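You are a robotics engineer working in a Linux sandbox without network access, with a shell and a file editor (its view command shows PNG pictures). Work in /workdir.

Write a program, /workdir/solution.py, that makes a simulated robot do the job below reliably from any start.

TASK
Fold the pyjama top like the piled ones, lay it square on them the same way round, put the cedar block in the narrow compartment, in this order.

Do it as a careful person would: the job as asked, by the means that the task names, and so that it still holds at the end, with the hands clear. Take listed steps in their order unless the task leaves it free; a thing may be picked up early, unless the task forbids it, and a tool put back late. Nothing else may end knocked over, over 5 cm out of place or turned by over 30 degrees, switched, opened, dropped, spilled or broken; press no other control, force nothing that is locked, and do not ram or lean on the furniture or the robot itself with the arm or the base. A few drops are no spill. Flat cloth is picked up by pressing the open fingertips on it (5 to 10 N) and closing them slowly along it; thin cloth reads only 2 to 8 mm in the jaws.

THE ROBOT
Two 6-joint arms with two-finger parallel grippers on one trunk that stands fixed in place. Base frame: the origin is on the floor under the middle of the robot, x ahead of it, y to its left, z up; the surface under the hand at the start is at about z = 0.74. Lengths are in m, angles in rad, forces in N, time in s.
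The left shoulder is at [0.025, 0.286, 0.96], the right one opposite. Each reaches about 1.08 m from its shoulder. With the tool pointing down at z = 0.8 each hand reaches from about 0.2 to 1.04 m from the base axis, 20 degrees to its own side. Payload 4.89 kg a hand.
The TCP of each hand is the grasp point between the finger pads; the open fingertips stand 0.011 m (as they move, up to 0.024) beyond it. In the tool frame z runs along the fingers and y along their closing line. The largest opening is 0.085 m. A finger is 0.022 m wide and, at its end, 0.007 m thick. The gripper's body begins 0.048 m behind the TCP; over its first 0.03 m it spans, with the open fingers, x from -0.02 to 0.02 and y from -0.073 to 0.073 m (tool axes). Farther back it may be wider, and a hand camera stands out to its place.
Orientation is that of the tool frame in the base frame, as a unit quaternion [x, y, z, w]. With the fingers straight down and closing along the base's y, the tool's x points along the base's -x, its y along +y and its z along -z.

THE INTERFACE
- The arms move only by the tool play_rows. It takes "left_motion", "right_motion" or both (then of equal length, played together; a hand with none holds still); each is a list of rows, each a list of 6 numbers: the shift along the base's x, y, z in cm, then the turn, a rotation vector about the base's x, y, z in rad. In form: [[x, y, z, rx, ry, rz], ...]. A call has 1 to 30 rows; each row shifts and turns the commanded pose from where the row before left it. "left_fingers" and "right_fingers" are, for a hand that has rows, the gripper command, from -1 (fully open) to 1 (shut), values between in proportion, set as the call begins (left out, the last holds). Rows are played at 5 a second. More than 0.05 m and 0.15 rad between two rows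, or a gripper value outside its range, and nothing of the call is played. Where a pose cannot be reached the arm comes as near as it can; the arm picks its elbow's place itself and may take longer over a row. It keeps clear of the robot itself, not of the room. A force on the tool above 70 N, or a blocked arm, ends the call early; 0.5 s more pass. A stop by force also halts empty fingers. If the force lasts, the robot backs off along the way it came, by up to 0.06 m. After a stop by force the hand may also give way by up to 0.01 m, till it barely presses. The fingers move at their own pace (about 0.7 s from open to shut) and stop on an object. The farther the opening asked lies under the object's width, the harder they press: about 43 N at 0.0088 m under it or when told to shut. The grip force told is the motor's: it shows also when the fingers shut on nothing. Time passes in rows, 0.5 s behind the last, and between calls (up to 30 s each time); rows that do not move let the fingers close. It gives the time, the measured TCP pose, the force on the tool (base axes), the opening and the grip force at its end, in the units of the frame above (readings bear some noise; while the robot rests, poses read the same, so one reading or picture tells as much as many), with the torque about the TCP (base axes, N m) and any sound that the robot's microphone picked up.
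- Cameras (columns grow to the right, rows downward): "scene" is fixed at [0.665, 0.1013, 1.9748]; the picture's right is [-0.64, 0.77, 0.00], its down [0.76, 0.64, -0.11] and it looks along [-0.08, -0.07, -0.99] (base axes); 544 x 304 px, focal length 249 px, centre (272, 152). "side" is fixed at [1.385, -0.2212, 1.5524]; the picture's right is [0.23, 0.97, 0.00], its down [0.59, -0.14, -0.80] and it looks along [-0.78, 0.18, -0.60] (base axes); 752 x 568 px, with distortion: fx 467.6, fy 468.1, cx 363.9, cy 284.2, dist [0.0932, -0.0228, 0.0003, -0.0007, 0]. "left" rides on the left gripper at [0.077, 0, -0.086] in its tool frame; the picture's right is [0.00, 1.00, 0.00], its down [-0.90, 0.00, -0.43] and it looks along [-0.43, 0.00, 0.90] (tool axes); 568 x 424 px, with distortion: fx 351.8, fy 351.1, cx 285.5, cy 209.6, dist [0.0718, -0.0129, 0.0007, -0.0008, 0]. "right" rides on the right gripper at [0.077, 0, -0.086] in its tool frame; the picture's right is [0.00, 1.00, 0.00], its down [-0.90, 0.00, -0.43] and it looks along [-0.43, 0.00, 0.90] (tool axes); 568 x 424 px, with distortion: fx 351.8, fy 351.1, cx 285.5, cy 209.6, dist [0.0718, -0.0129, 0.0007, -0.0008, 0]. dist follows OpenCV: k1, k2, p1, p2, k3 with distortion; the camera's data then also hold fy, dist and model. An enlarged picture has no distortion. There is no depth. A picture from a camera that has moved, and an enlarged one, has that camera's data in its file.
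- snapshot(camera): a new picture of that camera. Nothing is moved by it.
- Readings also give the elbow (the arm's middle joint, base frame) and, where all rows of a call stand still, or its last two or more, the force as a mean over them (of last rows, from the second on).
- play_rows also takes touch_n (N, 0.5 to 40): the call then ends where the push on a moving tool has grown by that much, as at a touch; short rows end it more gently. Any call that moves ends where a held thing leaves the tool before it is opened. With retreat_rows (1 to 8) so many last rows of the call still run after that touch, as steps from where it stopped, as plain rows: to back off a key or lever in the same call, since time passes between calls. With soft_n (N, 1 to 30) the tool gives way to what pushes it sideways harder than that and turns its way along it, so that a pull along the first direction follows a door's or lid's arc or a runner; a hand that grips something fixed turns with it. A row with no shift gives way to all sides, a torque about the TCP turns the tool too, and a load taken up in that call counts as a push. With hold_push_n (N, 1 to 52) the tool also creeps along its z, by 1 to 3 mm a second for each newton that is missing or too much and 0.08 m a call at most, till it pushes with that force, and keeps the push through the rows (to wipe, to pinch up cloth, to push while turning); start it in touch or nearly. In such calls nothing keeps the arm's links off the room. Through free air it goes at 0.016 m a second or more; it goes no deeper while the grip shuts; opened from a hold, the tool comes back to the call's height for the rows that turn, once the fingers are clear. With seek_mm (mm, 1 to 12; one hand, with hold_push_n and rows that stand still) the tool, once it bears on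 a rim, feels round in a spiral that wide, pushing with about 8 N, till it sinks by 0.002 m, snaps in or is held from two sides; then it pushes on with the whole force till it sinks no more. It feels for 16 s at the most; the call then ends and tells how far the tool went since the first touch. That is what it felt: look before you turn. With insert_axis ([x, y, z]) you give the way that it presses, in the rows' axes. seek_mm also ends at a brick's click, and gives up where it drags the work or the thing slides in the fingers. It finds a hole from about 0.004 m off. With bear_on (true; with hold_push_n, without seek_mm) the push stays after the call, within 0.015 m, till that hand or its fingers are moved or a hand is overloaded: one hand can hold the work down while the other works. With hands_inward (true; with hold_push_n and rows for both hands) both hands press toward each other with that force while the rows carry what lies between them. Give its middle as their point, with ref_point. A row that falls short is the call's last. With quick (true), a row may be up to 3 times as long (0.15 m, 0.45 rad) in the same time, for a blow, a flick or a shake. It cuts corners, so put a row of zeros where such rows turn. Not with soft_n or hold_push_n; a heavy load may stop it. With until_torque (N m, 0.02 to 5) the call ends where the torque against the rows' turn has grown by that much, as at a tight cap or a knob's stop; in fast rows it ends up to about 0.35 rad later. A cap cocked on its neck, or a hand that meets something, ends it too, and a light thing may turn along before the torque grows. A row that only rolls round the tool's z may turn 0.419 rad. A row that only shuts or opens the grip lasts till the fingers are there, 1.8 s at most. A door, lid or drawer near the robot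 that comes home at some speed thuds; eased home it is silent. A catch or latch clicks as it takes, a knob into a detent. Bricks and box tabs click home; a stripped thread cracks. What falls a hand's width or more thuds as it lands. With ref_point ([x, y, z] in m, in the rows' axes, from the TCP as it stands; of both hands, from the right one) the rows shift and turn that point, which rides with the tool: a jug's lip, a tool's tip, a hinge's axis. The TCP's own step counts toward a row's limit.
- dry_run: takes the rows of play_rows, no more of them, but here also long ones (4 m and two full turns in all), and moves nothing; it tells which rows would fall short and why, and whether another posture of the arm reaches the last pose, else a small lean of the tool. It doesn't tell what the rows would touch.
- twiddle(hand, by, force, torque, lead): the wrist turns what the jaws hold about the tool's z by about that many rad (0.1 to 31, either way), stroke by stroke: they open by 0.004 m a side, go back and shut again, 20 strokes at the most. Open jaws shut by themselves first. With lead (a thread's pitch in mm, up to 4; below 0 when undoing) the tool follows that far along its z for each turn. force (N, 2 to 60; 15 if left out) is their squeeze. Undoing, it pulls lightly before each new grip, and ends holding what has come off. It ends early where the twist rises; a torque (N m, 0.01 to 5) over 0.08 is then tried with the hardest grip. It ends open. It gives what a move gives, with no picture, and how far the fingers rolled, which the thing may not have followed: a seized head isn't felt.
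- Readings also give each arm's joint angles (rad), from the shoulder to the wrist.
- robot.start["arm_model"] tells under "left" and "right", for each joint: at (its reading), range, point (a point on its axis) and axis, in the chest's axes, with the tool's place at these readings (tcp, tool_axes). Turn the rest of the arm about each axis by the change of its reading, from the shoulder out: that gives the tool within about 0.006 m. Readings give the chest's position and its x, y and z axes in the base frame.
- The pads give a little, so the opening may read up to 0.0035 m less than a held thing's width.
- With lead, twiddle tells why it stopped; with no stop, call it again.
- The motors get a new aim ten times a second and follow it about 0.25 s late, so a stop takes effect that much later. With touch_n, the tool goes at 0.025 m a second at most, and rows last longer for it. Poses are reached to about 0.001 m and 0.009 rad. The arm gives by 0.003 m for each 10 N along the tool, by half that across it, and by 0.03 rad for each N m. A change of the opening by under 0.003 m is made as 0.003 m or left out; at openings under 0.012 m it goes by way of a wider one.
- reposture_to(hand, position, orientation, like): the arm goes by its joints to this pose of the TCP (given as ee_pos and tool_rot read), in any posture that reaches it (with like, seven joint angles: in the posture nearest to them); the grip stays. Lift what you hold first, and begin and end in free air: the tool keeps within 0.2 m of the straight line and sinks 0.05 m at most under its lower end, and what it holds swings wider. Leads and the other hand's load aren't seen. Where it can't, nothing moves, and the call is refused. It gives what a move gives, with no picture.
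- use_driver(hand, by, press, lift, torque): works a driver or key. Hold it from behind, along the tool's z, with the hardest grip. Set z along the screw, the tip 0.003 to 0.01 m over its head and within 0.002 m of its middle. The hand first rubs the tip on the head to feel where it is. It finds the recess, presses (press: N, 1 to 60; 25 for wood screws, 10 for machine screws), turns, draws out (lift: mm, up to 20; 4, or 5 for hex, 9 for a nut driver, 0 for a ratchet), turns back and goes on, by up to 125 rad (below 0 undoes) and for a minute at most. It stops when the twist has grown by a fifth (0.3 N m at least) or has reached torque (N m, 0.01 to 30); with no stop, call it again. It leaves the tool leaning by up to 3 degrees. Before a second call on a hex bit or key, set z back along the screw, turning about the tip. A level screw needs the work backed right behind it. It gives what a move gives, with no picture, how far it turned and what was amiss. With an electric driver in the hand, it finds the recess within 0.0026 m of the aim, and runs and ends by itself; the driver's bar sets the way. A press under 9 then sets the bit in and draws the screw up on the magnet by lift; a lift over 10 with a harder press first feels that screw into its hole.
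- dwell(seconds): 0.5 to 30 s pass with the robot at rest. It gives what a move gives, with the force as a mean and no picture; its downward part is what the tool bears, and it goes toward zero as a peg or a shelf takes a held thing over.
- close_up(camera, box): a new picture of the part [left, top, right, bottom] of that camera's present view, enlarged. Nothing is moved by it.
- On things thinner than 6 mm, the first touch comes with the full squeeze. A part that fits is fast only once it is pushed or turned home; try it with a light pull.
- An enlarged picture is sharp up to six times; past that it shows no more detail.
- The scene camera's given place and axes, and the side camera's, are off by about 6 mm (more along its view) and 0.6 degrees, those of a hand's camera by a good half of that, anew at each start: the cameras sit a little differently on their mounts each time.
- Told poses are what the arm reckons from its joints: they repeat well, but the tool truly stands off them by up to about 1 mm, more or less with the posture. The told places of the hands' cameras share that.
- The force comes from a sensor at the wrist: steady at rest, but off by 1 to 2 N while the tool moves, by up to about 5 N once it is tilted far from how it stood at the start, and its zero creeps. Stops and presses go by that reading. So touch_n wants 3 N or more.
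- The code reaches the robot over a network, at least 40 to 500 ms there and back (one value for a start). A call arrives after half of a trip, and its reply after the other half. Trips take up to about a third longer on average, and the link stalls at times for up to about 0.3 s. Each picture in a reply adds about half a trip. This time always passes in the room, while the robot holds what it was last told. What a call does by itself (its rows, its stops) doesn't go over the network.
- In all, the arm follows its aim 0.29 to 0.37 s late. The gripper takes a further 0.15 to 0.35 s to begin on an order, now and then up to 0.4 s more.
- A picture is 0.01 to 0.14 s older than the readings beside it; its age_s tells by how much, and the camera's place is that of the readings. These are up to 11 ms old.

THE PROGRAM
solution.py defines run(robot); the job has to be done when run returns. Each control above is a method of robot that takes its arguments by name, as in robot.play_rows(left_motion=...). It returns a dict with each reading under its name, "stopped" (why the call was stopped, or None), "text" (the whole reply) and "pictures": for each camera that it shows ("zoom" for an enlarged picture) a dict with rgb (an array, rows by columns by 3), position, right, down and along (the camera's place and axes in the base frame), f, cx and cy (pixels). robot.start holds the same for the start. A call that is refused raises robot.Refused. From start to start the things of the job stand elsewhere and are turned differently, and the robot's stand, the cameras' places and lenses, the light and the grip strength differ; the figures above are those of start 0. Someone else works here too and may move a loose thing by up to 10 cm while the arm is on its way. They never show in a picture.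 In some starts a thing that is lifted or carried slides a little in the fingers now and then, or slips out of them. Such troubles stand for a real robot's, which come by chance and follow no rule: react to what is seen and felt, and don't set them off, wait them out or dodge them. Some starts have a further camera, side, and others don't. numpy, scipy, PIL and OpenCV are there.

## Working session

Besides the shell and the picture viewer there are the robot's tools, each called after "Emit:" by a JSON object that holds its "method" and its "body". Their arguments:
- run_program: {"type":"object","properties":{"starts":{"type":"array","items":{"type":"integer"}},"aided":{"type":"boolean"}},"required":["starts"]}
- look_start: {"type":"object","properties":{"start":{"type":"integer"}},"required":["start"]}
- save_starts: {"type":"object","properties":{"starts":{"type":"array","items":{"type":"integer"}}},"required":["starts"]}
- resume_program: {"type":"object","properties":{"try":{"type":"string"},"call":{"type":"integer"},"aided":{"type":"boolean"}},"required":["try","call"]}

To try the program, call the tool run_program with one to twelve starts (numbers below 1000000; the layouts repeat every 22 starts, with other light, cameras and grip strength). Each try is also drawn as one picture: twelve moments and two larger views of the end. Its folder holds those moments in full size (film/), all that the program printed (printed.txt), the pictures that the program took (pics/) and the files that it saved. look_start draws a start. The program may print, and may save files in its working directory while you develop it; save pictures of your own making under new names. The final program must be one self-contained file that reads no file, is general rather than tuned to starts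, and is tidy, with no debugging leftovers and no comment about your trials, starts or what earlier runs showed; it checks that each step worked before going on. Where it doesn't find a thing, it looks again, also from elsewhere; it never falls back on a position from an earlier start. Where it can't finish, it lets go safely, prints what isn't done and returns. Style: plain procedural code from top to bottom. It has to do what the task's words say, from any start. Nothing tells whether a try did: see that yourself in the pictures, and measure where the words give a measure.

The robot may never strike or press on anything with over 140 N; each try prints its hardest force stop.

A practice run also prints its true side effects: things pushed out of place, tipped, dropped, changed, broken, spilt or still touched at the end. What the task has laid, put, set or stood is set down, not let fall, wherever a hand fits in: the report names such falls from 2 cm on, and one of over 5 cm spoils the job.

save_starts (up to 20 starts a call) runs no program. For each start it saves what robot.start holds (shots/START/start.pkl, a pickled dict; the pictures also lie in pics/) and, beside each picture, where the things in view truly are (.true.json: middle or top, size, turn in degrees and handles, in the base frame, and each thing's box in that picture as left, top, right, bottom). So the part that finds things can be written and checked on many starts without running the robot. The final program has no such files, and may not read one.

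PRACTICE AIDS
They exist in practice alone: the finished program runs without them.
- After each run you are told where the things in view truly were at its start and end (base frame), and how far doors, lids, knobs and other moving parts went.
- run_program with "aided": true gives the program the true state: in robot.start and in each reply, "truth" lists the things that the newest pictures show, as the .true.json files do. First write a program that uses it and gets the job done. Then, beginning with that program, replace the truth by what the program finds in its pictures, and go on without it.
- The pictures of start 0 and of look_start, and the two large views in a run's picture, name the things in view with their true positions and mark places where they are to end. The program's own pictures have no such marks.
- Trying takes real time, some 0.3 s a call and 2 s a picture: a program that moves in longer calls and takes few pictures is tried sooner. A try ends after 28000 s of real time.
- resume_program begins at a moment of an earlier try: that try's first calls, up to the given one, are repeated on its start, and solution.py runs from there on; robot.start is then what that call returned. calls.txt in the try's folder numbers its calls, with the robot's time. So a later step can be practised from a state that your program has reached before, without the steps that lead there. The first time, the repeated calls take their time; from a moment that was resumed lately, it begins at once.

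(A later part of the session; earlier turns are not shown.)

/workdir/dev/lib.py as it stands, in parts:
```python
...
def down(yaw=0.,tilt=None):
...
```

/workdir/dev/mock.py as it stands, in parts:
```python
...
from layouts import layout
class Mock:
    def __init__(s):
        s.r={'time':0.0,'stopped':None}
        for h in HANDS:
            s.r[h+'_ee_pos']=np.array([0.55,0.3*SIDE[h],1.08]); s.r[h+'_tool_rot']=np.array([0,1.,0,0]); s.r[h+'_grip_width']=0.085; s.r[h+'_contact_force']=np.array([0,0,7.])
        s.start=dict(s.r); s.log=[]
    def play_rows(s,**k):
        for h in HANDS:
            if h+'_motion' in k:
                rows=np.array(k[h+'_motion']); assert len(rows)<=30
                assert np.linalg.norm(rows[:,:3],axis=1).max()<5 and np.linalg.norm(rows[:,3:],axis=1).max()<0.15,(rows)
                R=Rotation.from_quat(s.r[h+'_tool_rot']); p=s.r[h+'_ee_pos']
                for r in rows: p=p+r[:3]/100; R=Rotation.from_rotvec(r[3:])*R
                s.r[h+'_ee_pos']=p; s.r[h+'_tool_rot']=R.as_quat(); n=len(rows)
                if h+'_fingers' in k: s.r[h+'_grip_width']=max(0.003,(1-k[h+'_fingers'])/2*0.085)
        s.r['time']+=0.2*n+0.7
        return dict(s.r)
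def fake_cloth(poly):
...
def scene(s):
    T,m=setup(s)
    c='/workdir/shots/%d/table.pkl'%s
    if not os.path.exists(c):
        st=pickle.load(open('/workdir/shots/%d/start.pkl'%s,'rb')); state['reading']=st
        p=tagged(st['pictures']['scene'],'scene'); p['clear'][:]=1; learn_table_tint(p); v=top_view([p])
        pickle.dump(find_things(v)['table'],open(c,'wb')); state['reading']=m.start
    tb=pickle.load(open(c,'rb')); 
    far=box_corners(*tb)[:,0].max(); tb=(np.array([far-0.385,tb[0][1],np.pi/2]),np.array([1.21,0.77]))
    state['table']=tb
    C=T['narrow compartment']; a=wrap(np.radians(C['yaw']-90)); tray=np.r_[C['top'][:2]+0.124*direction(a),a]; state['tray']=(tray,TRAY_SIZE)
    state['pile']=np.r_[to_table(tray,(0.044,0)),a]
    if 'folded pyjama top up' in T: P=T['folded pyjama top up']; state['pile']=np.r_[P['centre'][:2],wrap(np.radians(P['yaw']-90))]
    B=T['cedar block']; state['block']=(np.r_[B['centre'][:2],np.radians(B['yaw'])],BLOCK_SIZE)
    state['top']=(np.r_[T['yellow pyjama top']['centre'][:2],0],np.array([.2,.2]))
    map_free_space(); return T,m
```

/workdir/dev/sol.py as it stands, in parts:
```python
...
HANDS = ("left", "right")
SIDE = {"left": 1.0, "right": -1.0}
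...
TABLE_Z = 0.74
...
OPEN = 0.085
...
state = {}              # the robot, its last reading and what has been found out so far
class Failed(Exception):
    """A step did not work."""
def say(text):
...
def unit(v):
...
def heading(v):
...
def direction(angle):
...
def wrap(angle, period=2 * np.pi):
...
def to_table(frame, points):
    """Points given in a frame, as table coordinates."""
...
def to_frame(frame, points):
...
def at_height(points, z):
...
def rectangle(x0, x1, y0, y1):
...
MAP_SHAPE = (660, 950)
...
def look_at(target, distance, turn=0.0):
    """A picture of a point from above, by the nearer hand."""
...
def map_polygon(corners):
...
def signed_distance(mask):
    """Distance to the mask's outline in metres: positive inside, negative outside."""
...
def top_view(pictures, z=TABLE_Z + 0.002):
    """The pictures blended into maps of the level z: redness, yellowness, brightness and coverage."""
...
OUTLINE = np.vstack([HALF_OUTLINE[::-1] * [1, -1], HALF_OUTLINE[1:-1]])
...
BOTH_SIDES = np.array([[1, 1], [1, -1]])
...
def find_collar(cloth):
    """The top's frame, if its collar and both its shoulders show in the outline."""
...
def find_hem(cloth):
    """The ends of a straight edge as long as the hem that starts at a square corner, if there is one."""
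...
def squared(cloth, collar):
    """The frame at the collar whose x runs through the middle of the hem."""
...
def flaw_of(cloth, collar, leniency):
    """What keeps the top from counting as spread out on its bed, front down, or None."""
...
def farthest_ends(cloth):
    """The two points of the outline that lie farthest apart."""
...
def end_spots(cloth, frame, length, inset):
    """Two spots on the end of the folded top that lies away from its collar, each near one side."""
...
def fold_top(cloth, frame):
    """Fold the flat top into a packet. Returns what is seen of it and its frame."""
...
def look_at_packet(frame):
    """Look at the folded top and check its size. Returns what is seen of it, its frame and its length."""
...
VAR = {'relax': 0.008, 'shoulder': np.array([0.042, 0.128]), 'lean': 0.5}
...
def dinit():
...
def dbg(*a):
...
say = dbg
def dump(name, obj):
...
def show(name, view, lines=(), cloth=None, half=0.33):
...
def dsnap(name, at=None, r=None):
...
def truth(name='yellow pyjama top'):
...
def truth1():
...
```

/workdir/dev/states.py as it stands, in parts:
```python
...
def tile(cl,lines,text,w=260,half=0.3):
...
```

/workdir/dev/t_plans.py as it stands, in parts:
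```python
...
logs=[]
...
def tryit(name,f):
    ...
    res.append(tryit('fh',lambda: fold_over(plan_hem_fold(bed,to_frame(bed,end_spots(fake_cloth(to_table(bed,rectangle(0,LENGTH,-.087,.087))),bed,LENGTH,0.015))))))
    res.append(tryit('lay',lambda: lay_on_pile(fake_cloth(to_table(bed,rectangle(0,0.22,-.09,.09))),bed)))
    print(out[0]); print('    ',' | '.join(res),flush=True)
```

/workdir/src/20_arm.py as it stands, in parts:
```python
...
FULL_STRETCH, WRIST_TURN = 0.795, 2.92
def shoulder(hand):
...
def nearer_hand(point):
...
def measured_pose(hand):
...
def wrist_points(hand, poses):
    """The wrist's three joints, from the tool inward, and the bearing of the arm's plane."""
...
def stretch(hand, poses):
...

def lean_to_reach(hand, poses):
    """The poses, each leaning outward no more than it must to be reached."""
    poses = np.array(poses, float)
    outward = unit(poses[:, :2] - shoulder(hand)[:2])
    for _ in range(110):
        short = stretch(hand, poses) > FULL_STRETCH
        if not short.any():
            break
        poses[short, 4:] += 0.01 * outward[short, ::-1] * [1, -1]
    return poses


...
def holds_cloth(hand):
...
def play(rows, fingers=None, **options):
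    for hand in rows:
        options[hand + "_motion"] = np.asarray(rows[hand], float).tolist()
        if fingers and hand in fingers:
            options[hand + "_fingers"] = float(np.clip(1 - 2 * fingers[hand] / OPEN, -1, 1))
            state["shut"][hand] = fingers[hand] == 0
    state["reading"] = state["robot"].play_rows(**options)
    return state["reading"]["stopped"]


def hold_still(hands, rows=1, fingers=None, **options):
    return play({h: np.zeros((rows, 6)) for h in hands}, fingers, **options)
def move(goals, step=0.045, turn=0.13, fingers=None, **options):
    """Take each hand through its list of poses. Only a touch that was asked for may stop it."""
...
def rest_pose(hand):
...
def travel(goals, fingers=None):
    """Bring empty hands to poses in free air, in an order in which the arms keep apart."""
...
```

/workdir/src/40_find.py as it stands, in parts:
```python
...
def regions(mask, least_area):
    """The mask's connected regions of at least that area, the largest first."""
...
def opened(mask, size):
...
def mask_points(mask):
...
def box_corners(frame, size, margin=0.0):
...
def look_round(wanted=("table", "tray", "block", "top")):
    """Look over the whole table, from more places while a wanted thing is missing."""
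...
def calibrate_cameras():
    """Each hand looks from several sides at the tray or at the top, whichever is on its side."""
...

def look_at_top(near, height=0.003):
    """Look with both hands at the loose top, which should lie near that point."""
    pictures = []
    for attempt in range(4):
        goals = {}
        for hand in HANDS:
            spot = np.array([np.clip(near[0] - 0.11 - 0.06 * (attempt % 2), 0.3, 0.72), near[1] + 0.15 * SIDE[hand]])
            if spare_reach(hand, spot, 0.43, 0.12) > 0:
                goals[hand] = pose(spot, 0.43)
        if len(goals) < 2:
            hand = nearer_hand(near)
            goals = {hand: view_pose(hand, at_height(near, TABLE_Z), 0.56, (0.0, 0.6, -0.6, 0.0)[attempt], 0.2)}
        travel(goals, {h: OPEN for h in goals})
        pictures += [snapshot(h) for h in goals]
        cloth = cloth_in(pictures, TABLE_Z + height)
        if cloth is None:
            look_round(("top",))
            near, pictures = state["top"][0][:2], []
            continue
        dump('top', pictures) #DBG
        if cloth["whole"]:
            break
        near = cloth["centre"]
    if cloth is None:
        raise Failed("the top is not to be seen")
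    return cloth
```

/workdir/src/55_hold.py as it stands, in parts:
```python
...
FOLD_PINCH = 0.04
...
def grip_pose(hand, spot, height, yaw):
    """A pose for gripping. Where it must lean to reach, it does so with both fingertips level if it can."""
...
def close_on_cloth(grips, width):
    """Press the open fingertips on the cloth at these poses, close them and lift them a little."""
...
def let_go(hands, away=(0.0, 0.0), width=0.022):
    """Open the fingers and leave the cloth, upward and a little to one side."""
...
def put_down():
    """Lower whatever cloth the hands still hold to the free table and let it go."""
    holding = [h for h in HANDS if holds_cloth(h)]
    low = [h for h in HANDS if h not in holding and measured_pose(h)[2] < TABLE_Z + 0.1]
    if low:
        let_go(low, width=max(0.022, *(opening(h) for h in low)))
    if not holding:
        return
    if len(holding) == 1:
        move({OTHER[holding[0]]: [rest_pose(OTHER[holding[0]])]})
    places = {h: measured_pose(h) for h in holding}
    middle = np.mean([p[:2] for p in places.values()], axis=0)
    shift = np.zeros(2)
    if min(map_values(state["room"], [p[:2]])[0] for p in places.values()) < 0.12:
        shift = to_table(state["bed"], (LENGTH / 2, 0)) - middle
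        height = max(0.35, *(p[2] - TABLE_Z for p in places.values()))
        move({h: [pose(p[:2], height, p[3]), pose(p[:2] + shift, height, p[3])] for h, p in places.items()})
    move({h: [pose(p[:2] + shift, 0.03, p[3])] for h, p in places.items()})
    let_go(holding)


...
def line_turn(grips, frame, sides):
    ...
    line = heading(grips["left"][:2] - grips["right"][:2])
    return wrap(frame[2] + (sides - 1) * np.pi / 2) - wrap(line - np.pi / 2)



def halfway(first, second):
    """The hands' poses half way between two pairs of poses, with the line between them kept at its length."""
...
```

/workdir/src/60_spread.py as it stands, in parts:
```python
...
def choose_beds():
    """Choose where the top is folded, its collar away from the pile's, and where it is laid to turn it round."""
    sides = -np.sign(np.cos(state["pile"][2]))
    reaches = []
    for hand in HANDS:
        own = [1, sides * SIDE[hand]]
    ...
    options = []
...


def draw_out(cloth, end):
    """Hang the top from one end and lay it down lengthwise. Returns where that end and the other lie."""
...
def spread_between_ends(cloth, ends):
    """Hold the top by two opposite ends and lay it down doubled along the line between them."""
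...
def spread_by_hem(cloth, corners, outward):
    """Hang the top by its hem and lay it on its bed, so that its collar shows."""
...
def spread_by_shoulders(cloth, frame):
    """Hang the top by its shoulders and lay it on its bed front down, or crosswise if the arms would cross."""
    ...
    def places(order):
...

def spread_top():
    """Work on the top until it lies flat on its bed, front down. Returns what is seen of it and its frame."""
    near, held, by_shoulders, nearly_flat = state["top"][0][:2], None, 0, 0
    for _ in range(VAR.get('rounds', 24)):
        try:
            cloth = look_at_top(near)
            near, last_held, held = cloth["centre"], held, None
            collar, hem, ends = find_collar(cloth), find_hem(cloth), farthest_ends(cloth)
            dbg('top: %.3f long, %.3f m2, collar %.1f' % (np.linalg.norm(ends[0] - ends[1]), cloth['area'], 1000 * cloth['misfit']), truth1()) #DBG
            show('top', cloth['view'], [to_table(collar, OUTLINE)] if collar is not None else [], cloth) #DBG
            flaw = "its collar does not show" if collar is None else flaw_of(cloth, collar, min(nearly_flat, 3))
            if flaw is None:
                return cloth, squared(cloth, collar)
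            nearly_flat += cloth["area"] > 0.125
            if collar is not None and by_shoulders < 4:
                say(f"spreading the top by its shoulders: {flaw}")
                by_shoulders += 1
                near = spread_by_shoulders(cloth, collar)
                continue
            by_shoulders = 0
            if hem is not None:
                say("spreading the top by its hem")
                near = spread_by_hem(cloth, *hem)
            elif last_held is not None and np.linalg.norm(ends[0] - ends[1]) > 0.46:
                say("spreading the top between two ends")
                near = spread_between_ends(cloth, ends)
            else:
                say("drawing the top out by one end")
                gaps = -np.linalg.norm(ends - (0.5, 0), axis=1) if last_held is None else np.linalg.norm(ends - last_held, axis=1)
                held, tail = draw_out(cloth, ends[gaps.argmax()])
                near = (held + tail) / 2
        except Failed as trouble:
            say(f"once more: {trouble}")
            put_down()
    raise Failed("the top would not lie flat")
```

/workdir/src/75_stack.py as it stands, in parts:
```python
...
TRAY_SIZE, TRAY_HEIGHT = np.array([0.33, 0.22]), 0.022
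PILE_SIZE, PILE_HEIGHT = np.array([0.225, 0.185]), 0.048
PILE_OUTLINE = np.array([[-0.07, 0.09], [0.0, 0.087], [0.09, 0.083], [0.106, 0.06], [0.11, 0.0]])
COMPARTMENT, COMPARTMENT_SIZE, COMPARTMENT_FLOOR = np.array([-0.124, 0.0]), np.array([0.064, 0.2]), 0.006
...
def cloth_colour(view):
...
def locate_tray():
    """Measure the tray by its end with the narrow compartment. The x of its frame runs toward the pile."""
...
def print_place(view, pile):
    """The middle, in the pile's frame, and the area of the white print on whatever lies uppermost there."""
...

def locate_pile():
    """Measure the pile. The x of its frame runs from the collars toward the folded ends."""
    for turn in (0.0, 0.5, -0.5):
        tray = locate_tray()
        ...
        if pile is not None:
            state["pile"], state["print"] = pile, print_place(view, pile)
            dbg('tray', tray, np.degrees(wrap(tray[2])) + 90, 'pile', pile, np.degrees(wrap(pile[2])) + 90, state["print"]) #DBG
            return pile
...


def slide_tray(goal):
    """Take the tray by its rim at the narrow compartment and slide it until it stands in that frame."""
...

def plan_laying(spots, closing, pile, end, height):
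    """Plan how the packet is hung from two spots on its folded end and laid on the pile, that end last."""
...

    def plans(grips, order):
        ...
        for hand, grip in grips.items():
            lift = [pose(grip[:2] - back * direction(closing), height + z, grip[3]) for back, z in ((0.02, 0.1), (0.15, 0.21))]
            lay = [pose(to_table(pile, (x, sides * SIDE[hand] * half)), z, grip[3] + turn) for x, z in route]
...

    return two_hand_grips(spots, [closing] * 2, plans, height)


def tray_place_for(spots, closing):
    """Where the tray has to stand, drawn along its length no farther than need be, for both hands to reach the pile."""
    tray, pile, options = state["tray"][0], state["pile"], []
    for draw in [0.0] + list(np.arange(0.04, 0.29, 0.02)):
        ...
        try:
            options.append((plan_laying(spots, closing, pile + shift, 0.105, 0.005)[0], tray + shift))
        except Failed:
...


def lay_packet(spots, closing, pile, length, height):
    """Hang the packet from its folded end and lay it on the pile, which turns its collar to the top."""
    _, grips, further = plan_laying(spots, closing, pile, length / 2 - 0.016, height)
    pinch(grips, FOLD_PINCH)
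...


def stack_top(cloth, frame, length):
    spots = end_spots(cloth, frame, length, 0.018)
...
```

```bash
cd /workdir; cp -r src /tmp/src_016 && python3 - <<'E'
import re
def sub(f,a,b,n=1):
    s=open(f).read(); assert s.count(a)>=1,(f,a); open(f,'w').write(s.replace(a,b) if n==0 else s.replace(a,b,n))
sub('src/20_arm.py','''def lean_to_reach(hand, poses):
    """The poses, each leaning outward no more than it must to be reached."""
    poses = np.array(poses, float)
    outward = unit(poses[:, :2] - shoulder(hand)[:2])
    for _ in range(110):
        short = stretch(hand, poses) > FULL_STRETCH
        if not short.any():
            break
        poses[short, 4:] += 0.01 * outward[short, ::-1] * [1, -1]
    return poses
''','''def strain(hand, poses):
    """For each pose: 1 if the arm would have to stretch too far, -1 if to fold too tightly, else 0."""
    _, _, inner, bearing = wrist_points(hand, poses)
    span = inner - shoulder(hand)
    inward, low = np.maximum(-SIDE[hand] * bearing, 0), np.clip(2 - span[:, 2] / 0.1, 0, 1)
    cramped = (span[:, :2] * direction(bearing)).sum(1) < 0.1 + low * (0.075 + 0.07 * inward)
    return 1.0 * (np.linalg.norm(span, axis=1) > FULL_STRETCH) - cramped


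def lean_to_reach(hand, poses):
    """The poses, each leaning outward or inward no more than it must to be reached."""
    poses = np.array(poses, float)
    outward = unit(poses[:, :2] - shoulder(hand)[:2])
    for _ in range(110):
        sense = strain(hand, poses)
        if not sense.any():
            break
        poses[:, 4:] += 0.01 * sense[:, None] * outward[:, ::-1] * [1, -1]
    return poses
''')
sub('src/20_arm.py','''    state["reading"] = state["robot"].play_rows(**options)
''','''    try:
        state["reading"] = state["robot"].play_rows(**options)
    except state["robot"].Refused as refusal:
        raise Failed(f"a move was refused: {refusal}")
''')
sub('src/40_find.py','''        if cloth is None:
            look_round(("top",))
            near, pictures = state["top"][0][:2], []
            continue
''','''        if cloth is None:
            near, pictures = find_top(), []
            continue
''')
sub('src/40_find.py','''def look_at_top(near''','''def find_top():
    """Where the loose top lies. If it is nowhere on the free table, it is fetched from the tray."""
    try:
        look_round(("top",))
    except Failed:
        lift_off_tray()
        look_round(("top",))
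    return state["top"][0][:2]


def look_at_top(near''')
sub('src/55_hold.py','''        height = max(0.35, *(p[2] - TABLE_Z for p in places.values()))
''','''        height = max(0.65 - 0.15 * len(holding), *(p[2] - TABLE_Z for p in places.values()))
''')
sub('src/55_hold.py','''wrap(line - np.pi / 2)



''','''wrap(line - np.pi / 2)


''')
s=open('src/60_spread.py').read()
s=s[:s.index('def spread_top')]+'''def spread_top():
    """Work on the top until it lies flat on its bed, front down. Returns what is seen of it and its frame."""
    near, held, by_shoulders, nearly_flat, troubles = state["top"][0][:2], None, 0, 0, 0
    for _ in range(VAR.get('rounds', 24)):
        try:
            put_down()
            if troubles >= 3:
                near = find_top()
            cloth = look_at_top(near)
            near, last_held, held = cloth["centre"], held, None
            collar, hem, ends = find_collar(cloth), find_hem(cloth), farthest_ends(cloth)
            dbg('top: %.3f long, %.3f m2, collar %.1f' % (np.linalg.norm(ends[0] - ends[1]), cloth['area'], 1000 * cloth['misfit']), truth1()) #DBG
            show('top', cloth['view'], [to_table(collar, OUTLINE)] if collar is not None else [], cloth) #DBG
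            flaw = "its collar does not show" if collar is None else flaw_of(cloth, collar, min(nearly_flat, 3))
            if flaw is None:
                return cloth, squared(cloth, collar)
            nearly_flat += cloth["area"] > 0.125
            by_shoulders = by_shoulders + 1 if collar is not None and by_shoulders < 4 and troubles < 2 else 0
            if by_shoulders:
                say(f"spreading the top by its shoulders: {flaw}")
                near = spread_by_shoulders(cloth, collar)
            elif hem is not None and troubles < 2:
                say("spreading the top by its hem")
                near = spread_by_hem(cloth, *hem)
            elif last_held is not None and np.linalg.norm(ends[0] - ends[1]) > 0.46:
                say("spreading the top between two ends")
                near = spread_between_ends(cloth, ends)
            else:
                say("drawing the top out by one end")
                gaps = -np.linalg.norm(ends - (0.5, 0), axis=1) if last_held is None else np.linalg.norm(ends - last_held, axis=1)
                held, tail = draw_out(cloth, ends[(gaps.argmax() + (troubles == 3)) % 2])
                near = (held + tail) / 2
            troubles = 0
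        except Failed as trouble:
            say(f"once more: {trouble}")
            troubles += 1
            if troubles > 5:
                raise
    raise Failed("the top would not lie flat")
'''
open('src/60_spread.py','w').write(s)

s=open('src/75_stack.py').read()
s=s[:s.index('def stack_top')]+'''def overhang(view, pile):
    """How far cloth stands out beyond each of the pile's four sides."""
    blobs = regions(opened(cloth_colour(view) & map_polygon(box_corners(pile, PILE_SIZE, 0.05)), 3), 0.01)
    if not blobs:
        raise Failed("the pile is not to be seen")
    points = to_frame(pile, mask_points(blobs[0]))
    return np.r_[-points.min(0), points.max(0)] - np.tile(PILE_SIZE / 2, 2)


def check_on_pile():
    """Check that the top lies square on the pile, with its print where that of the piled one was."""
    locate_tray()
    pile = pile_frame()
    picture = look_at(at_height(pile[:2], TABLE_Z + STACK_HEIGHT), 0.46)
    beyond = overhang(top_view([picture], TABLE_Z + PILE_HEIGHT), pile)
    place, area = print_place(top_view([picture], TABLE_Z + STACK_HEIGHT), pile)
    dump('stack', [picture] + [look_at(at_height(pile[:2], TABLE_Z + STACK_HEIGHT), 0.4, turn) for turn in (0.9, -0.9)]) #DBG
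    show('stack', top_view([picture], TABLE_Z + STACK_HEIGHT), [box_corners(pile, PILE_SIZE)], {'print': np.zeros(MAP_SHAPE, bool), 'points': pile[None, :2]}, 0.17) #DBG
    dbg('on pile: beyond', beyond, 'print', place - state["print"][0], '%.2f' % (area / state["print"][1]), truth(), truth('folded pyjama top')) #DBG
    dsnap('done', at=np.r_[pile[:2], 0.79], r=60) #DBG
    if beyond.max() > 0.018 or np.abs(place - state["print"][0]).max() > 0.02 or area < 0.6 * state["print"][1]:
        raise Failed("the top does not lie square on the pile")


def lay_on_pile(cloth, frame, length):
    """Lay the folded top on the pile. Where both hands do not reach that, the tray is drawn nearer first."""
    tray = locate_tray()
    place = tray_place_for(end_spots(cloth, frame, length, 0.018), frame[2])
    if np.linalg.norm(place[:2] - tray[:2]) > 0.01:
        say("drawing the tray nearer")
        state.setdefault("tray_home", tray)
        slide_tray(place)
    pile = locate_pile()
    cloth, frame, length = look_at_packet(frame)
    say("laying the top on the pile")
    lay_packet(end_spots(cloth, frame, length, 0.018), frame[2], pile, length)
    check_on_pile()


def lift_off_tray():
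    """Take the top from the tray, on which it lies wholly or in part, and put it down on its bed."""
    say("fetching the top from the tray")
    pile = pile_frame()
    for turn, share in ((0.0, 1.0), (0.5, 0.3), (-0.5, -0.5)):
        view = top_view([look_at(at_height(pile[:2], TABLE_Z + PILE_HEIGHT), 0.5, turn)], TABLE_Z + PILE_HEIGHT / 2)
        cloth = cloth_colour(view) & map_polygon(box_corners(*state["tray"], 0.15))
        depth = np.minimum(signed_distance(cloth), state["room"] - 0.025)
        outside = mask_points(cloth & ~map_polygon(box_corners(pile, PILE_SIZE, 0.008)))
        if depth.max() > 0.02:
            spot = mask_points(depth == depth.max())[0]
        else:
            toward = to_frame(pile, np.vstack([outside, pile[:2]]).mean(0))
            spot = to_table(pile, share * np.clip(toward, 0.045 - PILE_SIZE / 2, PILE_SIZE / 2 - 0.045))
        hand = nearer_hand(spot)
        yaw = heading(spot - shoulder(hand)[:2])
        travel({hand: grip_pose(hand, spot, 0.16, yaw)}, {hand: FOLD_PINCH})
        move({hand: [grip_pose(hand, spot, 0.0, yaw)]}, step=0.005, touch_n=4)
        close_on_cloth({hand: measured_pose(hand)}, FOLD_PINCH)
        if holds_cloth(hand):
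            return put_down()
        let_go([hand])
    raise Failed("the top is neither on the table nor on the tray")


def return_tray():
    if "tray_home" in state:
        say("pushing the tray back")
        slide_tray(state["tray_home"])
        del state["tray_home"]


def stack_top():
    """Fold the top and lay it on the pile, from the beginning again while that does not come out neat."""
    for attempt in range(VAR.get('folds', 6)):
        try:
            if attempt:
                put_down()
                find_top()
                return_tray()
            return lay_on_pile(*fold_top(*spread_top()))
        except Failed as trouble:
            say(f"not yet: {trouble}")
            if 'would not' in str(trouble): break #DBG
    raise Failed("the top did not come to lie neatly on the pile")
'''
open('src/75_stack.py','w').write(s)
sub('src/75_stack.py','''PILE_SIZE, PILE_HEIGHT = np.array([0.225, 0.185]), 0.048
''','''PILE_SIZE, PILE_HEIGHT, STACK_HEIGHT = np.array([0.225, 0.185]), 0.048, 0.066
''')
sub('src/75_stack.py','''def locate_pile():
    """Measure the pile. The x of its frame runs from the collars toward the folded ends."""
''','''def pile_frame():
    """The pile's frame. Its x runs from the collars toward the folded ends."""
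    tray, pile = state["tray"][0], state["pile_in_tray"]
    return np.r_[to_table(tray, pile[:2]), tray[2] + pile[2]]


def locate_pile():
    """Measure the pile and the print on its upper top."""
''')
sub('src/75_stack.py','''            state["pile"], state["print"] = pile, print_place(view, pile)
''','''            state["pile_in_tray"] = np.r_[to_frame(tray, pile[:2]), pile[2] - tray[2]]
            state["print"] = print_place(top_view([picture], TABLE_Z + PILE_HEIGHT), pile)
''')
sub('src/75_stack.py','state["tray"][0], state["pile"], []','state["tray"][0], pile_frame(), []')
sub('src/60_spread.py','state["pile"][2]','state["tray"][0][2]')
sub('src/75_stack.py','def plan_laying(spots, closing, pile, end, height):','def plan_laying(spots, closing, pile, end):')
sub('src/75_stack.py','height + z, grip[3]) for back, z in ((0.02, 0.1), (0.15, 0.21))]','z, grip[3]) for back, z in ((0.02, 0.105), (0.15, 0.215))]')
sub('src/75_stack.py','[closing] * 2, plans, height)','[closing] * 2, plans, 0.005)')
sub('src/75_stack.py','pile + shift, 0.105, 0.005)','pile + shift, 0.105)')
sub('src/75_stack.py','def lay_packet(spots, closing, pile, length, height):','def lay_packet(spots, closing, pile, length):')
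sub('src/75_stack.py','length / 2 - 0.016, height)','length / 2 - 0.016)')
open('src/90_run.py','w').write('''

# ---------------------------------------------------------------- the job

def survey():
    look_round()
    calibrate_cameras()
    locate_pile()
    choose_beds()


def attempted(step, times=1):
    """Whether the step works in one of so many attempts."""
    for _ in range(times):
        try:
            step()
            return True
        except Failed as trouble:
            say(str(trouble))
    return False


def run(robot):
    state.clear()
    state.update(robot=robot, reading=robot.start, mounts={}, table_tint={}, shut={h: False for h in HANDS})
    dinit() #DBG
    stacked = attempted(survey, 2) and attempted(stack_top)
    attempted(put_down, 3)
    returned = attempted(return_tray, 2)
    stored = stacked and attempted(store_block)
    attempted(lambda: travel({h: rest_pose(h) for h in HANDS}, {h: OPEN for h in HANDS}), 2)
    for done, what in ((stacked, "the top is not lying folded on the pile"), (returned, "the tray is not back in its place"),
                       (stored, "the cedar block is not in the narrow compartment")):
        if not done:
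            say(f"not done: {what}")
    say("the hands are at rest")
''')
sub('dev/mock.py',"class Mock:\n","class Mock:\n    class Refused(Exception): pass\n")
sub('dev/mock.py',"    B=T['cedar block']","    state['pile_in_tray']=np.r_[to_frame(tray,state['pile'][:2]),wrap(state['pile'][2]-a)]\n    B=T['cedar block']")
sub('dev/t_plans.py',"res.append(tryit('lay',lambda: lay_on_pile(fake_cloth(to_table(bed,rectangle(0,0.22,-.09,.09))),bed)))","""spots=to_table(bed,[0.215,0.072]*BOTH_SIDES)
    def lay():
        pl=tray_place_for(spots,bed[2]); out[0]+=' draw %.2f'%np.linalg.norm(pl[:2]-state['tray'][0][:2]); state['tray']=pl,TRAY_SIZE; logs.clear(); lay_packet(spots,bed[2],pile_frame(),0.225)
    res.append(tryit('lay',lay))""")
E
cat > dev/variants.py <<'E'
VAR['rounds'] = 10
VAR['folds'] = 1
E
python3 dev/build.py; (python3 dev/t_plans.py 0 1 2 3 4 5 6 7 8 9 > /tmp/a.txt 2>&1 &  python3 dev/t_plans.py 10 11 12 13 14 15 16 17 18 19 > /tmp/b.txt 2>&1; wait); cat /tmp/a.txt /tmp/b.txt | sed 's/ m0\.[0-9]*//g'
```

```text
0.2s s0 near 0.23 pile [0.78 0.33 0.09] bed [ 0.81 -0.1   3.14] room 0.070 cross [ 0.5   0.   -1.57] draw 0.06
     resh 0.18 | cross 0.17 | crossF 0.17 | bedF 0.02 | hem 0.03 | s0 0.04 | s1 0.04 | fh 0.03 | lay 0.03
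0.7s s1 near 0.30 pile [ 0.87  0.28 -0.05] bed [ 0.83 -0.12  3.29] room 0.080 cross [ 0.56  0.   -1.57] draw 0.10
     resh 0.18 | cross 0.18 | crossF 0.17 | bedF 0.02 | hem 0.03 | s0 0.04 | s1 0.04 | fh 0.03 | lay 0.03
0.2s s2 near 0.27 pile [0.82 0.34 0.14] bed [ 0.81 -0.1   3.14] room 0.071 cross [ 0.54  0.   -1.57] draw 0.12
     resh 0.18 | cross 0.17 | crossF 0.17 | bedF 0.02 | hem 0.03 | s0 0.04 | s1 0.04 | fh 0.03 | lay 0.03
0.2s s3 near 0.22 pile [ 0.77  0.29 -0.07] bed [ 0.83 -0.12  3.14] room 0.064 cross [ 0.5   0.   -1.57] draw 0.00
     resh 0.18 | cross 0.17 | crossF 0.17 | bedF 0.02 | hem 0.03 | s0 0.04 | s1 0.04 | fh 0.03 | lay 0.03
4.0s s4 near 0.34 pile [ 0.5  -0.38  3.07] bed [ 0.41  0.08 -0.3 ] room 0.061 cross [ 0.61 -0.05  1.57] draw 0.00
     resh 0.18 | cross 0.17 | crossF 0.18 | bedF 0.01 | hem 0.04 | s0 0.02 | s1 0.04 | fh 0.03 | lay 0.03
0.1s s5 near 0.30 pile [0.81 0.44 0.07] bed [0.78 0.   3.14] room 0.060 cross [ 0.56  0.   -1.57] draw 0.20
     resh 0.18 | cross 0.17 | crossF 0.17 | bedF 0.02 | hem 0.03 | s0 0.04 | s1 0.04 | fh 0.03 | lay 0.03
0.1s s6 near 0.32 pile [ 0.91  0.37 -0.07] bed [ 0.8  -0.02  3.14] room 0.063 cross [ 0.59  0.03 -1.57] draw 0.24
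     resh 0.18 | cross 0.17 | crossF 0.17 | bedF 0.02 | hem 0.03 | s0 0.04 | s1 0.04 | fh 0.03 | lay 0.03
0.5s s7 near 0.23 pile [0.77 0.28 0.03] bed [ 0.83 -0.12  3.14] room 0.060 cross [ 0.5   0.   -1.57] draw 0.04
     resh 0.18 | cross 0.17 | crossF 0.17 | bedF 0.02 | hem 0.03 | s0 0.04 | s1 0.04 | fh 0.03 | lay 0.03
3.0s s8 near 0.23 pile [ 0.4  -0.29 -3.12] bed [0.33 0.08 0.3 ] room 0.059 cross [0.5  0.   1.57] draw 0.04
     resh 0.18 | cross 0.18 | crossF 0.17 | bedF 0.02 | hem 0.04 | s0 0.04 | s1 0.03 | fh 0.03 | lay 0.03
1.0s s9 near 0.20 pile [ 0.78  0.23 -0.05] bed [ 0.83 -0.15  3.29] room 0.061 cross [ 0.5   0.   -1.57] draw 0.00
     resh 0.18 | cross 0.18 | crossF 0.17 | bedF 0.02 | hem 0.03 | s0 0.04 | s1 0.04 | fh 0.03 | lay 0.03
0.7s s10 near 0.33 pile [0.9  0.29 0.05] bed [ 0.84 -0.12  3.29] room 0.068 cross [ 0.6   0.05 -1.57] draw 0.16
     resh 0.18 | cross 0.18 | crossF 0.17 | bedF 0.02 | hem 0.03 | s0 0.04 | s1 0.04 | fh 0.03 | lay 0.03
0.1s s11 near 0.21 pile [ 0.39 -0.48  3.07] bed [0.34 0.   0.  ] room 0.128 cross [0.5  0.   1.57] draw 0.12
     resh 0.18 | cross 0.17 | crossF 0.17 | bedF 0.02 | hem 0.03 | s0 0.03 | s1 0.03 | fh 0.03 | lay 0.02
0.2s s12 near 0.22 pile [0.76 0.34 0.  ] bed [ 0.79 -0.07  3.14] room 0.064 cross [ 0.5   0.   -1.57] draw 0.04
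     resh 0.18 | cross 0.17 | crossF 0.17 | bedF 0.02 | hem 0.03 | s0 0.04 | s1 0.04 | fh 0.03 | lay 0.03
0.1s s13 near 0.27 pile [ 0.86  0.34 -0.05] bed [ 0.79 -0.07  3.14] room 0.070 cross [ 0.53  0.   -1.57] draw 0.14
     resh 0.18 | cross 0.17 | crossF 0.17 | bedF 0.02 | hem 0.03 | s0 0.04 | s1 0.04 | fh 0.03 | lay 0.03
0.1s s14 near 0.31 pile [0.9  0.38 0.02] bed [ 0.79 -0.05  3.14] room 0.063 cross [ 0.58  0.03 -1.57] draw 0.22
     resh 0.18 | cross 0.17 | crossF 0.17 | bedF 0.02 | hem 0.03 | s0 0.04 | s1 0.04 | fh 0.03 | lay 0.03
1.4s s15 near 0.38 pile [0.94 0.34 0.07] bed [ 0.86 -0.07  3.29] room 0.051 cross [ 0.64  0.08 -1.57] draw 0.22
     resh 0.18 | cross 0.18 | crossF 0.17 | bedF 0.02 | hem 0.03 | s0 0.04 | s1 0.04 | fh 0.03 | lay 0.03
3.7s s16 near 0.33 pile [ 0.48 -0.34 -3.05] bed [ 0.4  0.1 -0.3] room 0.056 cross [ 0.6  -0.05  1.57] draw 0.00
     resh 0.18 | cross 0.17 | crossF 0.18 | bedF 0.01 | hem 0.04 | s0 0.01 | s1 0.04 | fh 0.03 | lay 0.03
0.1s s17 near 0.26 pile [0.86 0.33 0.  ] bed [ 0.81 -0.1   3.14] room 0.087 cross [ 0.53  0.   -1.57] draw 0.14
     resh 0.18 | cross 0.17 | crossF 0.17 | bedF 0.02 | hem 0.03 | s0 0.04 | s1 0.04 | fh 0.03 | lay 0.03
0.1s s18 near 0.24 pile [ 0.4  -0.48 -3.14] bed [0.34 0.   0.  ] room 0.102 cross [0.5  0.   1.57] draw 0.14
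     resh 0.18 | cross 0.17 | crossF 0.17 | bedF 0.02 | hem 0.03 | s0 0.03 | s1 0.03 | fh 0.03 | lay 0.02
2.3s s19 near 0.38 pile [ 0.64 -0.33 -3.04] bed [0.4 0.  0.3] room 0.014 cross [ 0.64 -0.07  1.57] draw 0.00
     resh 0.18 | cross 0.18 | crossF 0.17 | bedF 0.02 | hem 0.04 | s0 0.04 | s1 0.04 | fh 0.03 | lay 0.03
```

Emit:
{"method": "run_program", "body": {"starts": [0,3,4,6,8,10,11,13,14,16,17,19], "aided": true}}

```text
start 0: the program ran to its end; ended at 352 s after 168 calls; force stops 0; side effects: none; picture: runs/017_start0/film.png
truly, at the start (base frame, m): yellow pyjama top middle [0.598, -0.488, 0.775], its own corners (two of the hem, then the upper outer ends) [[0.665, -0.516, 0.742], [0.611, -0.495, 0.741], [0.591, -0.39, 0.745], [0.635, -0.569, 0.741]], the middle of its top edge [0.512, -0.435, 0.742], 18% lying open; cedar block middle [0.757, 0.507, 0.751], turned -177.0 degrees; narrow compartment top [0.61, 0.318, 0.746], turned 94.0 degrees; folded pyjama top middle [0.778, 0.327, 0.777], turned 95.0 degrees; linen tray middle [0.734, 0.327, 0.751], turned 94.0 degrees; folded pyjama top middle [0.764, 0.331, 0.756], turned 93.0 degrees
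truly, at the end (base frame, m): yellow pyjama top middle [0.574, -0.201, 0.747], its own corners (two of the hem, then the upper outer ends) [[0.586, 0.049, 0.742], [0.54, -0.181, 0.742], [0.731, -0.36, 0.756], [0.357, -0.134, 0.752]], the middle of its top edge [0.505, -0.352, 0.743], 67% lying open; cedar block middle [0.757, 0.507, 0.751], turned -177.0 degrees; narrow compartment top [0.61, 0.318, 0.746], turned 94.0 degrees

start 3: the program ran to its end; ended at 404 s after 184 calls; force stops 0; side effects: none; picture: runs/017_start3/film.png
truly, at the start (base frame, m): yellow pyjama top middle [0.624, -0.555, 0.775], its own corners (two of the hem, then the upper outer ends) [[0.695, -0.571, 0.742], [0.638, -0.56, 0.741], [0.601, -0.459, 0.745], [0.674, -0.629, 0.741]], the middle of its top edge [0.531, -0.517, 0.742], 19% lying open; cedar block middle [0.718, 0.519, 0.751], turned 102.0 degrees; narrow compartment top [0.603, 0.305, 0.746], turned 84.0 degrees; folded pyjama top middle [0.77, 0.286, 0.777], turned 86.0 degrees; linen tray middle [0.727, 0.293, 0.751], turned 84.0 degrees; folded pyjama top middle [0.76, 0.299, 0.756], turned 83.0 degrees
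truly, at the end (base frame, m): yellow pyjama top middle [0.62, -0.123, 0.745], its own corners (two of the hem, then the upper outer ends) [[0.422, -0.264, 0.742], [0.405, 0.015, 0.745], [0.759, 0.031, 0.762], [0.685, -0.278, 0.741]], the middle of its top edge [0.814, -0.128, 0.742], 85% lying open; cedar block middle [0.718, 0.519, 0.751], turned 102.0 degrees; narrow compartment top [0.603, 0.305, 0.746], turned 84.0 degrees

start 4: the program ran to its end; ended at 432 s after 227 calls; force stops 0; side effects: none; picture: runs/017_start4/film.png
truly, at the start (base frame, m): yellow pyjama top middle [0.768, 0.512, 0.775], its own corners (two of the hem, then the upper outer ends) [[0.696, 0.511, 0.742], [0.754, 0.514, 0.741], [0.812, 0.423, 0.745], [0.703, 0.572, 0.741]], the middle of its top edge [0.868, 0.495, 0.742], 19% lying open; cedar block middle [0.575, -0.606, 0.751], turned -8.0 degrees; narrow compartment top [0.672, -0.396, 0.746], turned -95.0 degrees; folded pyjama top middle [0.504, -0.378, 0.777], turned -94.0 degrees; folded pyjama top middle [0.514, -0.39, 0.756], turned -96.0 degrees; linen tray middle [0.548, -0.385, 0.751], turned -95.0 degrees
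truly, at the end (base frame, m): yellow pyjama top middle [0.487, -0.381, 0.8], its own corners (two of the hem, then the upper outer ends) [[0.591, -0.319, 0.796], [0.578, -0.463, 0.798], [0.552, -0.372, 0.801], [0.493, -0.409, 0.8]], the middle of its top edge [0.597, -0.385, 0.789], 29% lying open; cedar block middle [0.575, -0.606, 0.751], turned -8.0 degrees; narrow compartment top [0.672, -0.396, 0.746], turned -95.0 degrees; folded pyjama top middle [0.504, -0.378, 0.777], turned -94.0 degrees; folded pyjama top middle [0.514, -0.39, 0.756], turned -96.0 degrees

start 6: the program ran to its end; ended at 378 s after 175 calls; force stops 0; side effects: none; picture: runs/017_start6/film.png
truly, at the start (base frame, m): yellow pyjama top middle [0.663, -0.431, 0.775], its own corners (two of the hem, then the upper outer ends) [[0.735, -0.431, 0.742], [0.677, -0.433, 0.741], [0.62, -0.342, 0.745], [0.727, -0.492, 0.741]], the middle of its top edge [0.563, -0.413, 0.742], 19% lying open; cedar block middle [0.879, 0.585, 0.751], turned -122.0 degrees; narrow compartment top [0.746, 0.394, 0.746], turned 84.0 degrees; linen tray middle [0.87, 0.382, 0.751], turned 84.0 degrees; folded pyjama top middle [0.913, 0.374, 0.777], turned 86.0 degrees
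truly, at the end (base frame, m): yellow pyjama top middle [0.599, -0.024, 0.745], its own corners (two of the hem, then the upper outer ends) [[0.376, -0.172, 0.743], [0.39, 0.125, 0.746], [0.678, 0.15, 0.741], [0.692, -0.183, 0.741]], the middle of its top edge [0.799, -0.03, 0.742], 91% lying open; cedar block middle [0.879, 0.585, 0.751], turned -122.0 degrees; narrow compartment top [0.746, 0.394, 0.746], turned 84.0 degrees

start 8: the program ran to its end; ended at 81 s after 61 calls; force stops 0; side effects: none; picture: runs/017_start8/film.png
truly, at the start (base frame, m): yellow pyjama top middle [0.651, 0.547, 0.775], its own corners (two of the hem, then the upper outer ends) [[0.583, 0.523, 0.742], [0.637, 0.543, 0.741], [0.721, 0.477, 0.745], [0.57, 0.583, 0.741]], the middle of its top edge [0.751, 0.563, 0.742], 19% lying open; cedar block middle [0.471, -0.505, 0.751], turned -152.0 degrees; narrow compartment top [0.569, -0.292, 0.746], turned -90.0 degrees; folded pyjama top middle [0.401, -0.289, 0.777], turned -89.0 degrees; linen tray middle [0.445, -0.292, 0.751], turned -90.0 degrees; folded pyjama top middle [0.412, -0.297, 0.756], turned -91.0 degrees
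truly, at the end (base frame, m): yellow pyjama top middle [0.651, 0.547, 0.775], its own corners (two of the hem, then the upper outer ends) [[0.583, 0.523, 0.742], [0.637, 0.543, 0.741], [0.721, 0.477, 0.745], [0.57, 0.583, 0.741]], the middle of its top edge [0.751, 0.563, 0.742], 19% lying open; cedar block middle [0.471, -0.505, 0.751], turned -152.0 degrees; narrow compartment top [0.569, -0.292, 0.746], turned -90.0 degrees; folded pyjama top middle [0.401, -0.289, 0.777], turned -89.0 degrees

start 10: the program ran to its end; ended at 486 s after 232 calls; force stops 0; side effects: none; picture: runs/017_start10/film.png
truly, at the start (base frame, m): yellow pyjama top middle [0.638, -0.537, 0.775], its own corners (two of the hem, then the upper outer ends) [[0.71, -0.53, 0.742], [0.653, -0.537, 0.741], [0.586, -0.454, 0.745], [0.709, -0.591, 0.741]], the middle of its top edge [0.538, -0.531, 0.742], 19% lying open; cedar block middle [0.813, 0.502, 0.751], turned -141.0 degrees; narrow compartment top [0.736, 0.284, 0.746], turned 93.0 degrees
truly, at the end (base frame, m): yellow pyjama top middle [0.921, 0.296, 0.799], its own corners (two of the hem, then the upper outer ends) [[0.831, 0.22, 0.794], [0.837, 0.345, 0.796], [0.879, 0.248, 0.795], [0.887, 0.332, 0.798]], the middle of its top edge [0.809, 0.285, 0.789], 29% lying open; cedar block middle [0.731, 0.284, 0.757], turned -87.0 degrees; narrow compartment top [0.733, 0.285, 0.746], turned 93.0 degrees

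start 11: the program ran to its end; ended at 335 s after 164 calls; force stops 0; side effects: none; picture: runs/017_start11/film.png
truly, at the start (base frame, m): yellow pyjama top middle [0.676, 0.383, 0.775], its own corners (two of the hem, then the upper outer ends) [[0.604, 0.394, 0.742], [0.661, 0.387, 0.741], [0.705, 0.289, 0.745], [0.621, 0.453, 0.741]], the middle of its top edge [0.771, 0.351, 0.742], 19% lying open; cedar block middle [0.413, -0.663, 0.751], turned 157.0 degrees; narrow compartment top [0.555, -0.489, 0.746], turned -94.0 degrees
truly, at the end (base frame, m): yellow pyjama top middle [0.539, 0.005, 0.745], its own corners (two of the hem, then the upper outer ends) [[0.759, 0.162, 0.742], [0.755, -0.131, 0.748], [0.455, -0.211, 0.741], [0.441, 0.181, 0.741]], the middle of its top edge [0.358, 0.0, 0.742], 88% lying open; cedar block middle [0.413, -0.663, 0.751], turned 157.0 degrees; narrow compartment top [0.555, -0.489, 0.746], turned -94.0 degrees; folded pyjama top middle [0.388, -0.472, 0.777], turned -93.0 degrees; folded pyjama top middle [0.398, -0.484, 0.756], turned -96.0 degrees; linen tray middle [0.431, -0.479, 0.751], turned -94.0 degrees

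start 13: the program ran to its end; ended at 346 s after 164 calls; force stops 0; side effects: none; picture: runs/017_start13/film.png
truly, at the start (base frame, m): yellow pyjama top middle [0.676, -0.509, 0.775], its own corners (two of the hem, then the upper outer ends) [[0.748, -0.498, 0.742], [0.691, -0.508, 0.741], [0.62, -0.428, 0.745], [0.749, -0.559, 0.741]], the middle of its top edge [0.575, -0.507, 0.742], 19% lying open; cedar block middle [0.855, 0.533, 0.751], turned 10.0 degrees; narrow compartment top [0.694, 0.347, 0.746], turned 87.0 degrees
truly, at the end (base frame, m): yellow pyjama top middle [0.552, -0.059, 0.747], its own corners (two of the hem, then the upper outer ends) [[0.434, -0.293, 0.742], [0.64, -0.166, 0.753], [0.589, 0.13, 0.755], [0.691, -0.174, 0.741]], the middle of its top edge [0.635, 0.081, 0.747], 51% lying open; cedar block middle [0.855, 0.533, 0.751], turned 10.0 degrees; narrow compartment top [0.694, 0.347, 0.746], turned 87.0 degrees

start 14: the program ran to its end; ended at 593 s after 263 calls; force stops 0; side effects: none; picture: runs/017_start14/film.png
truly, at the start (base frame, m): yellow pyjama top middle [0.682, -0.467, 0.775], its own corners (two of the hem, then the upper outer ends) [[0.749, -0.44, 0.742], [0.696, -0.463, 0.741], [0.608, -0.401, 0.745], [0.765, -0.499, 0.741]], the middle of its top edge [0.583, -0.489, 0.742], 19% lying open; cedar block middle [0.909, 0.545, 0.751], turned -159.0 degrees; narrow compartment top [0.732, 0.378, 0.746], turned 90.0 degrees; linen tray middle [0.856, 0.378, 0.751], turned 90.0 degrees; folded pyjama top middle [0.9, 0.375, 0.777], turned 91.0 degrees
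truly, at the end (base frame, m): yellow pyjama top middle [0.923, 0.375, 0.8], its own corners (two of the hem, then the upper outer ends) [[0.844, 0.306, 0.793], [0.831, 0.441, 0.795], [0.923, 0.349, 0.802], [0.868, 0.412, 0.804]], the middle of its top edge [0.807, 0.373, 0.79], 29% lying open; cedar block middle [0.732, 0.378, 0.757], turned -89.0 degrees; narrow compartment top [0.734, 0.378, 0.746], turned 91.0 degrees

start 16: the program ran to its end; ended at 58 s after 61 calls; force stops 0; side effects: none; picture: runs/017_start16/film.png
truly, at the start (base frame, m): yellow pyjama top middle [0.691, 0.517, 0.775], its own corners (two of the hem, then the upper outer ends) [[0.623, 0.493, 0.742], [0.677, 0.513, 0.741], [0.761, 0.447, 0.745], [0.61, 0.553, 0.741]], the middle of its top edge [0.791, 0.533, 0.742], 19% lying open; cedar block middle [0.451, -0.559, 0.751], turned 67.0 degrees; narrow compartment top [0.647, -0.331, 0.746], turned -86.0 degrees; folded pyjama top middle [0.479, -0.34, 0.777], turned -85.0 degrees; folded pyjama top middle [0.492, -0.343, 0.756], turned -87.0 degrees; linen tray middle [0.523, -0.34, 0.751], turned -86.0 degrees
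truly, at the end (base frame, m): yellow pyjama top middle [0.691, 0.517, 0.775], its own corners (two of the hem, then the upper outer ends) [[0.623, 0.493, 0.742], [0.677, 0.513, 0.741], [0.761, 0.447, 0.745], [0.61, 0.553, 0.741]], the middle of its top edge [0.791, 0.533, 0.742], 19% lying open; cedar block middle [0.451, -0.559, 0.751], turned 67.0 degrees; narrow compartment top [0.647, -0.331, 0.746], turned -86.0 degrees; folded pyjama top middle [0.479, -0.34, 0.777], turned -85.0 degrees

start 17: the program ran to its end; ended at 486 s after 229 calls; force stops 0; side effects: none; picture: runs/017_start17/film.png
truly, at the start (base frame, m): yellow pyjama top middle [0.574, -0.513, 0.775], its own corners (two of the hem, then the upper outer ends) [[0.643, -0.492, 0.742], [0.588, -0.51, 0.741], [0.506, -0.44, 0.745], [0.653, -0.552, 0.741]], the middle of its top edge [0.474, -0.525, 0.742], 18% lying open; cedar block middle [0.836, 0.532, 0.751], turned 65.0 degrees; narrow compartment top [0.691, 0.341, 0.746], turned 88.0 degrees; folded pyjama top middle [0.859, 0.332, 0.777], turned 90.0 degrees; linen tray middle [0.815, 0.337, 0.751], turned 88.0 degrees; folded pyjama top middle [0.848, 0.341, 0.756], turned 87.0 degrees
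truly, at the end (base frame, m): yellow pyjama top middle [0.879, 0.332, 0.799], its own corners (two of the hem, then the upper outer ends) [[0.799, 0.254, 0.798], [0.785, 0.396, 0.793], [0.854, 0.298, 0.796], [0.83, 0.377, 0.801]], the middle of its top edge [0.758, 0.349, 0.789], 29% lying open; cedar block middle [0.692, 0.342, 0.757], turned 89.0 degrees; narrow compartment top [0.692, 0.341, 0.746], turned 88.0 degrees

start 19: the program ran to its end; ended at 415 s after 171 calls; force stops 0; side effects: none; picture: runs/017_start19/film.png
truly, at the start (base frame, m): yellow pyjama top middle [0.913, 0.532, 0.775], its own corners (two of the hem, then the upper outer ends) [[0.841, 0.525, 0.742], [0.898, 0.533, 0.741], [0.964, 0.448, 0.745], [0.842, 0.586, 0.741]], the middle of its top edge [1.013, 0.525, 0.742], 19% lying open; cedar block middle [0.708, -0.509, 0.751], turned 178.0 degrees; narrow compartment top [0.805, -0.319, 0.746], turned -86.0 degrees; folded pyjama top middle [0.637, -0.329, 0.777], turned -84.0 degrees; folded pyjama top middle [0.651, -0.333, 0.756], turned -87.0 degrees; linen tray middle [0.681, -0.329, 0.751], turned -86.0 degrees
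truly, at the end (base frame, m): yellow pyjama top middle [0.675, 0.053, 0.745], its own corners (two of the hem, then the upper outer ends) [[0.84, 0.255, 0.743], [0.931, -0.03, 0.749], [0.664, -0.192, 0.749], [0.523, 0.23, 0.741]], the middle of its top edge [0.5, -0.002, 0.742], 94% lying open; cedar block middle [0.708, -0.509, 0.751], turned 178.0 degrees; narrow compartment top [0.805, -0.319, 0.746], turned -86.0 degrees
```

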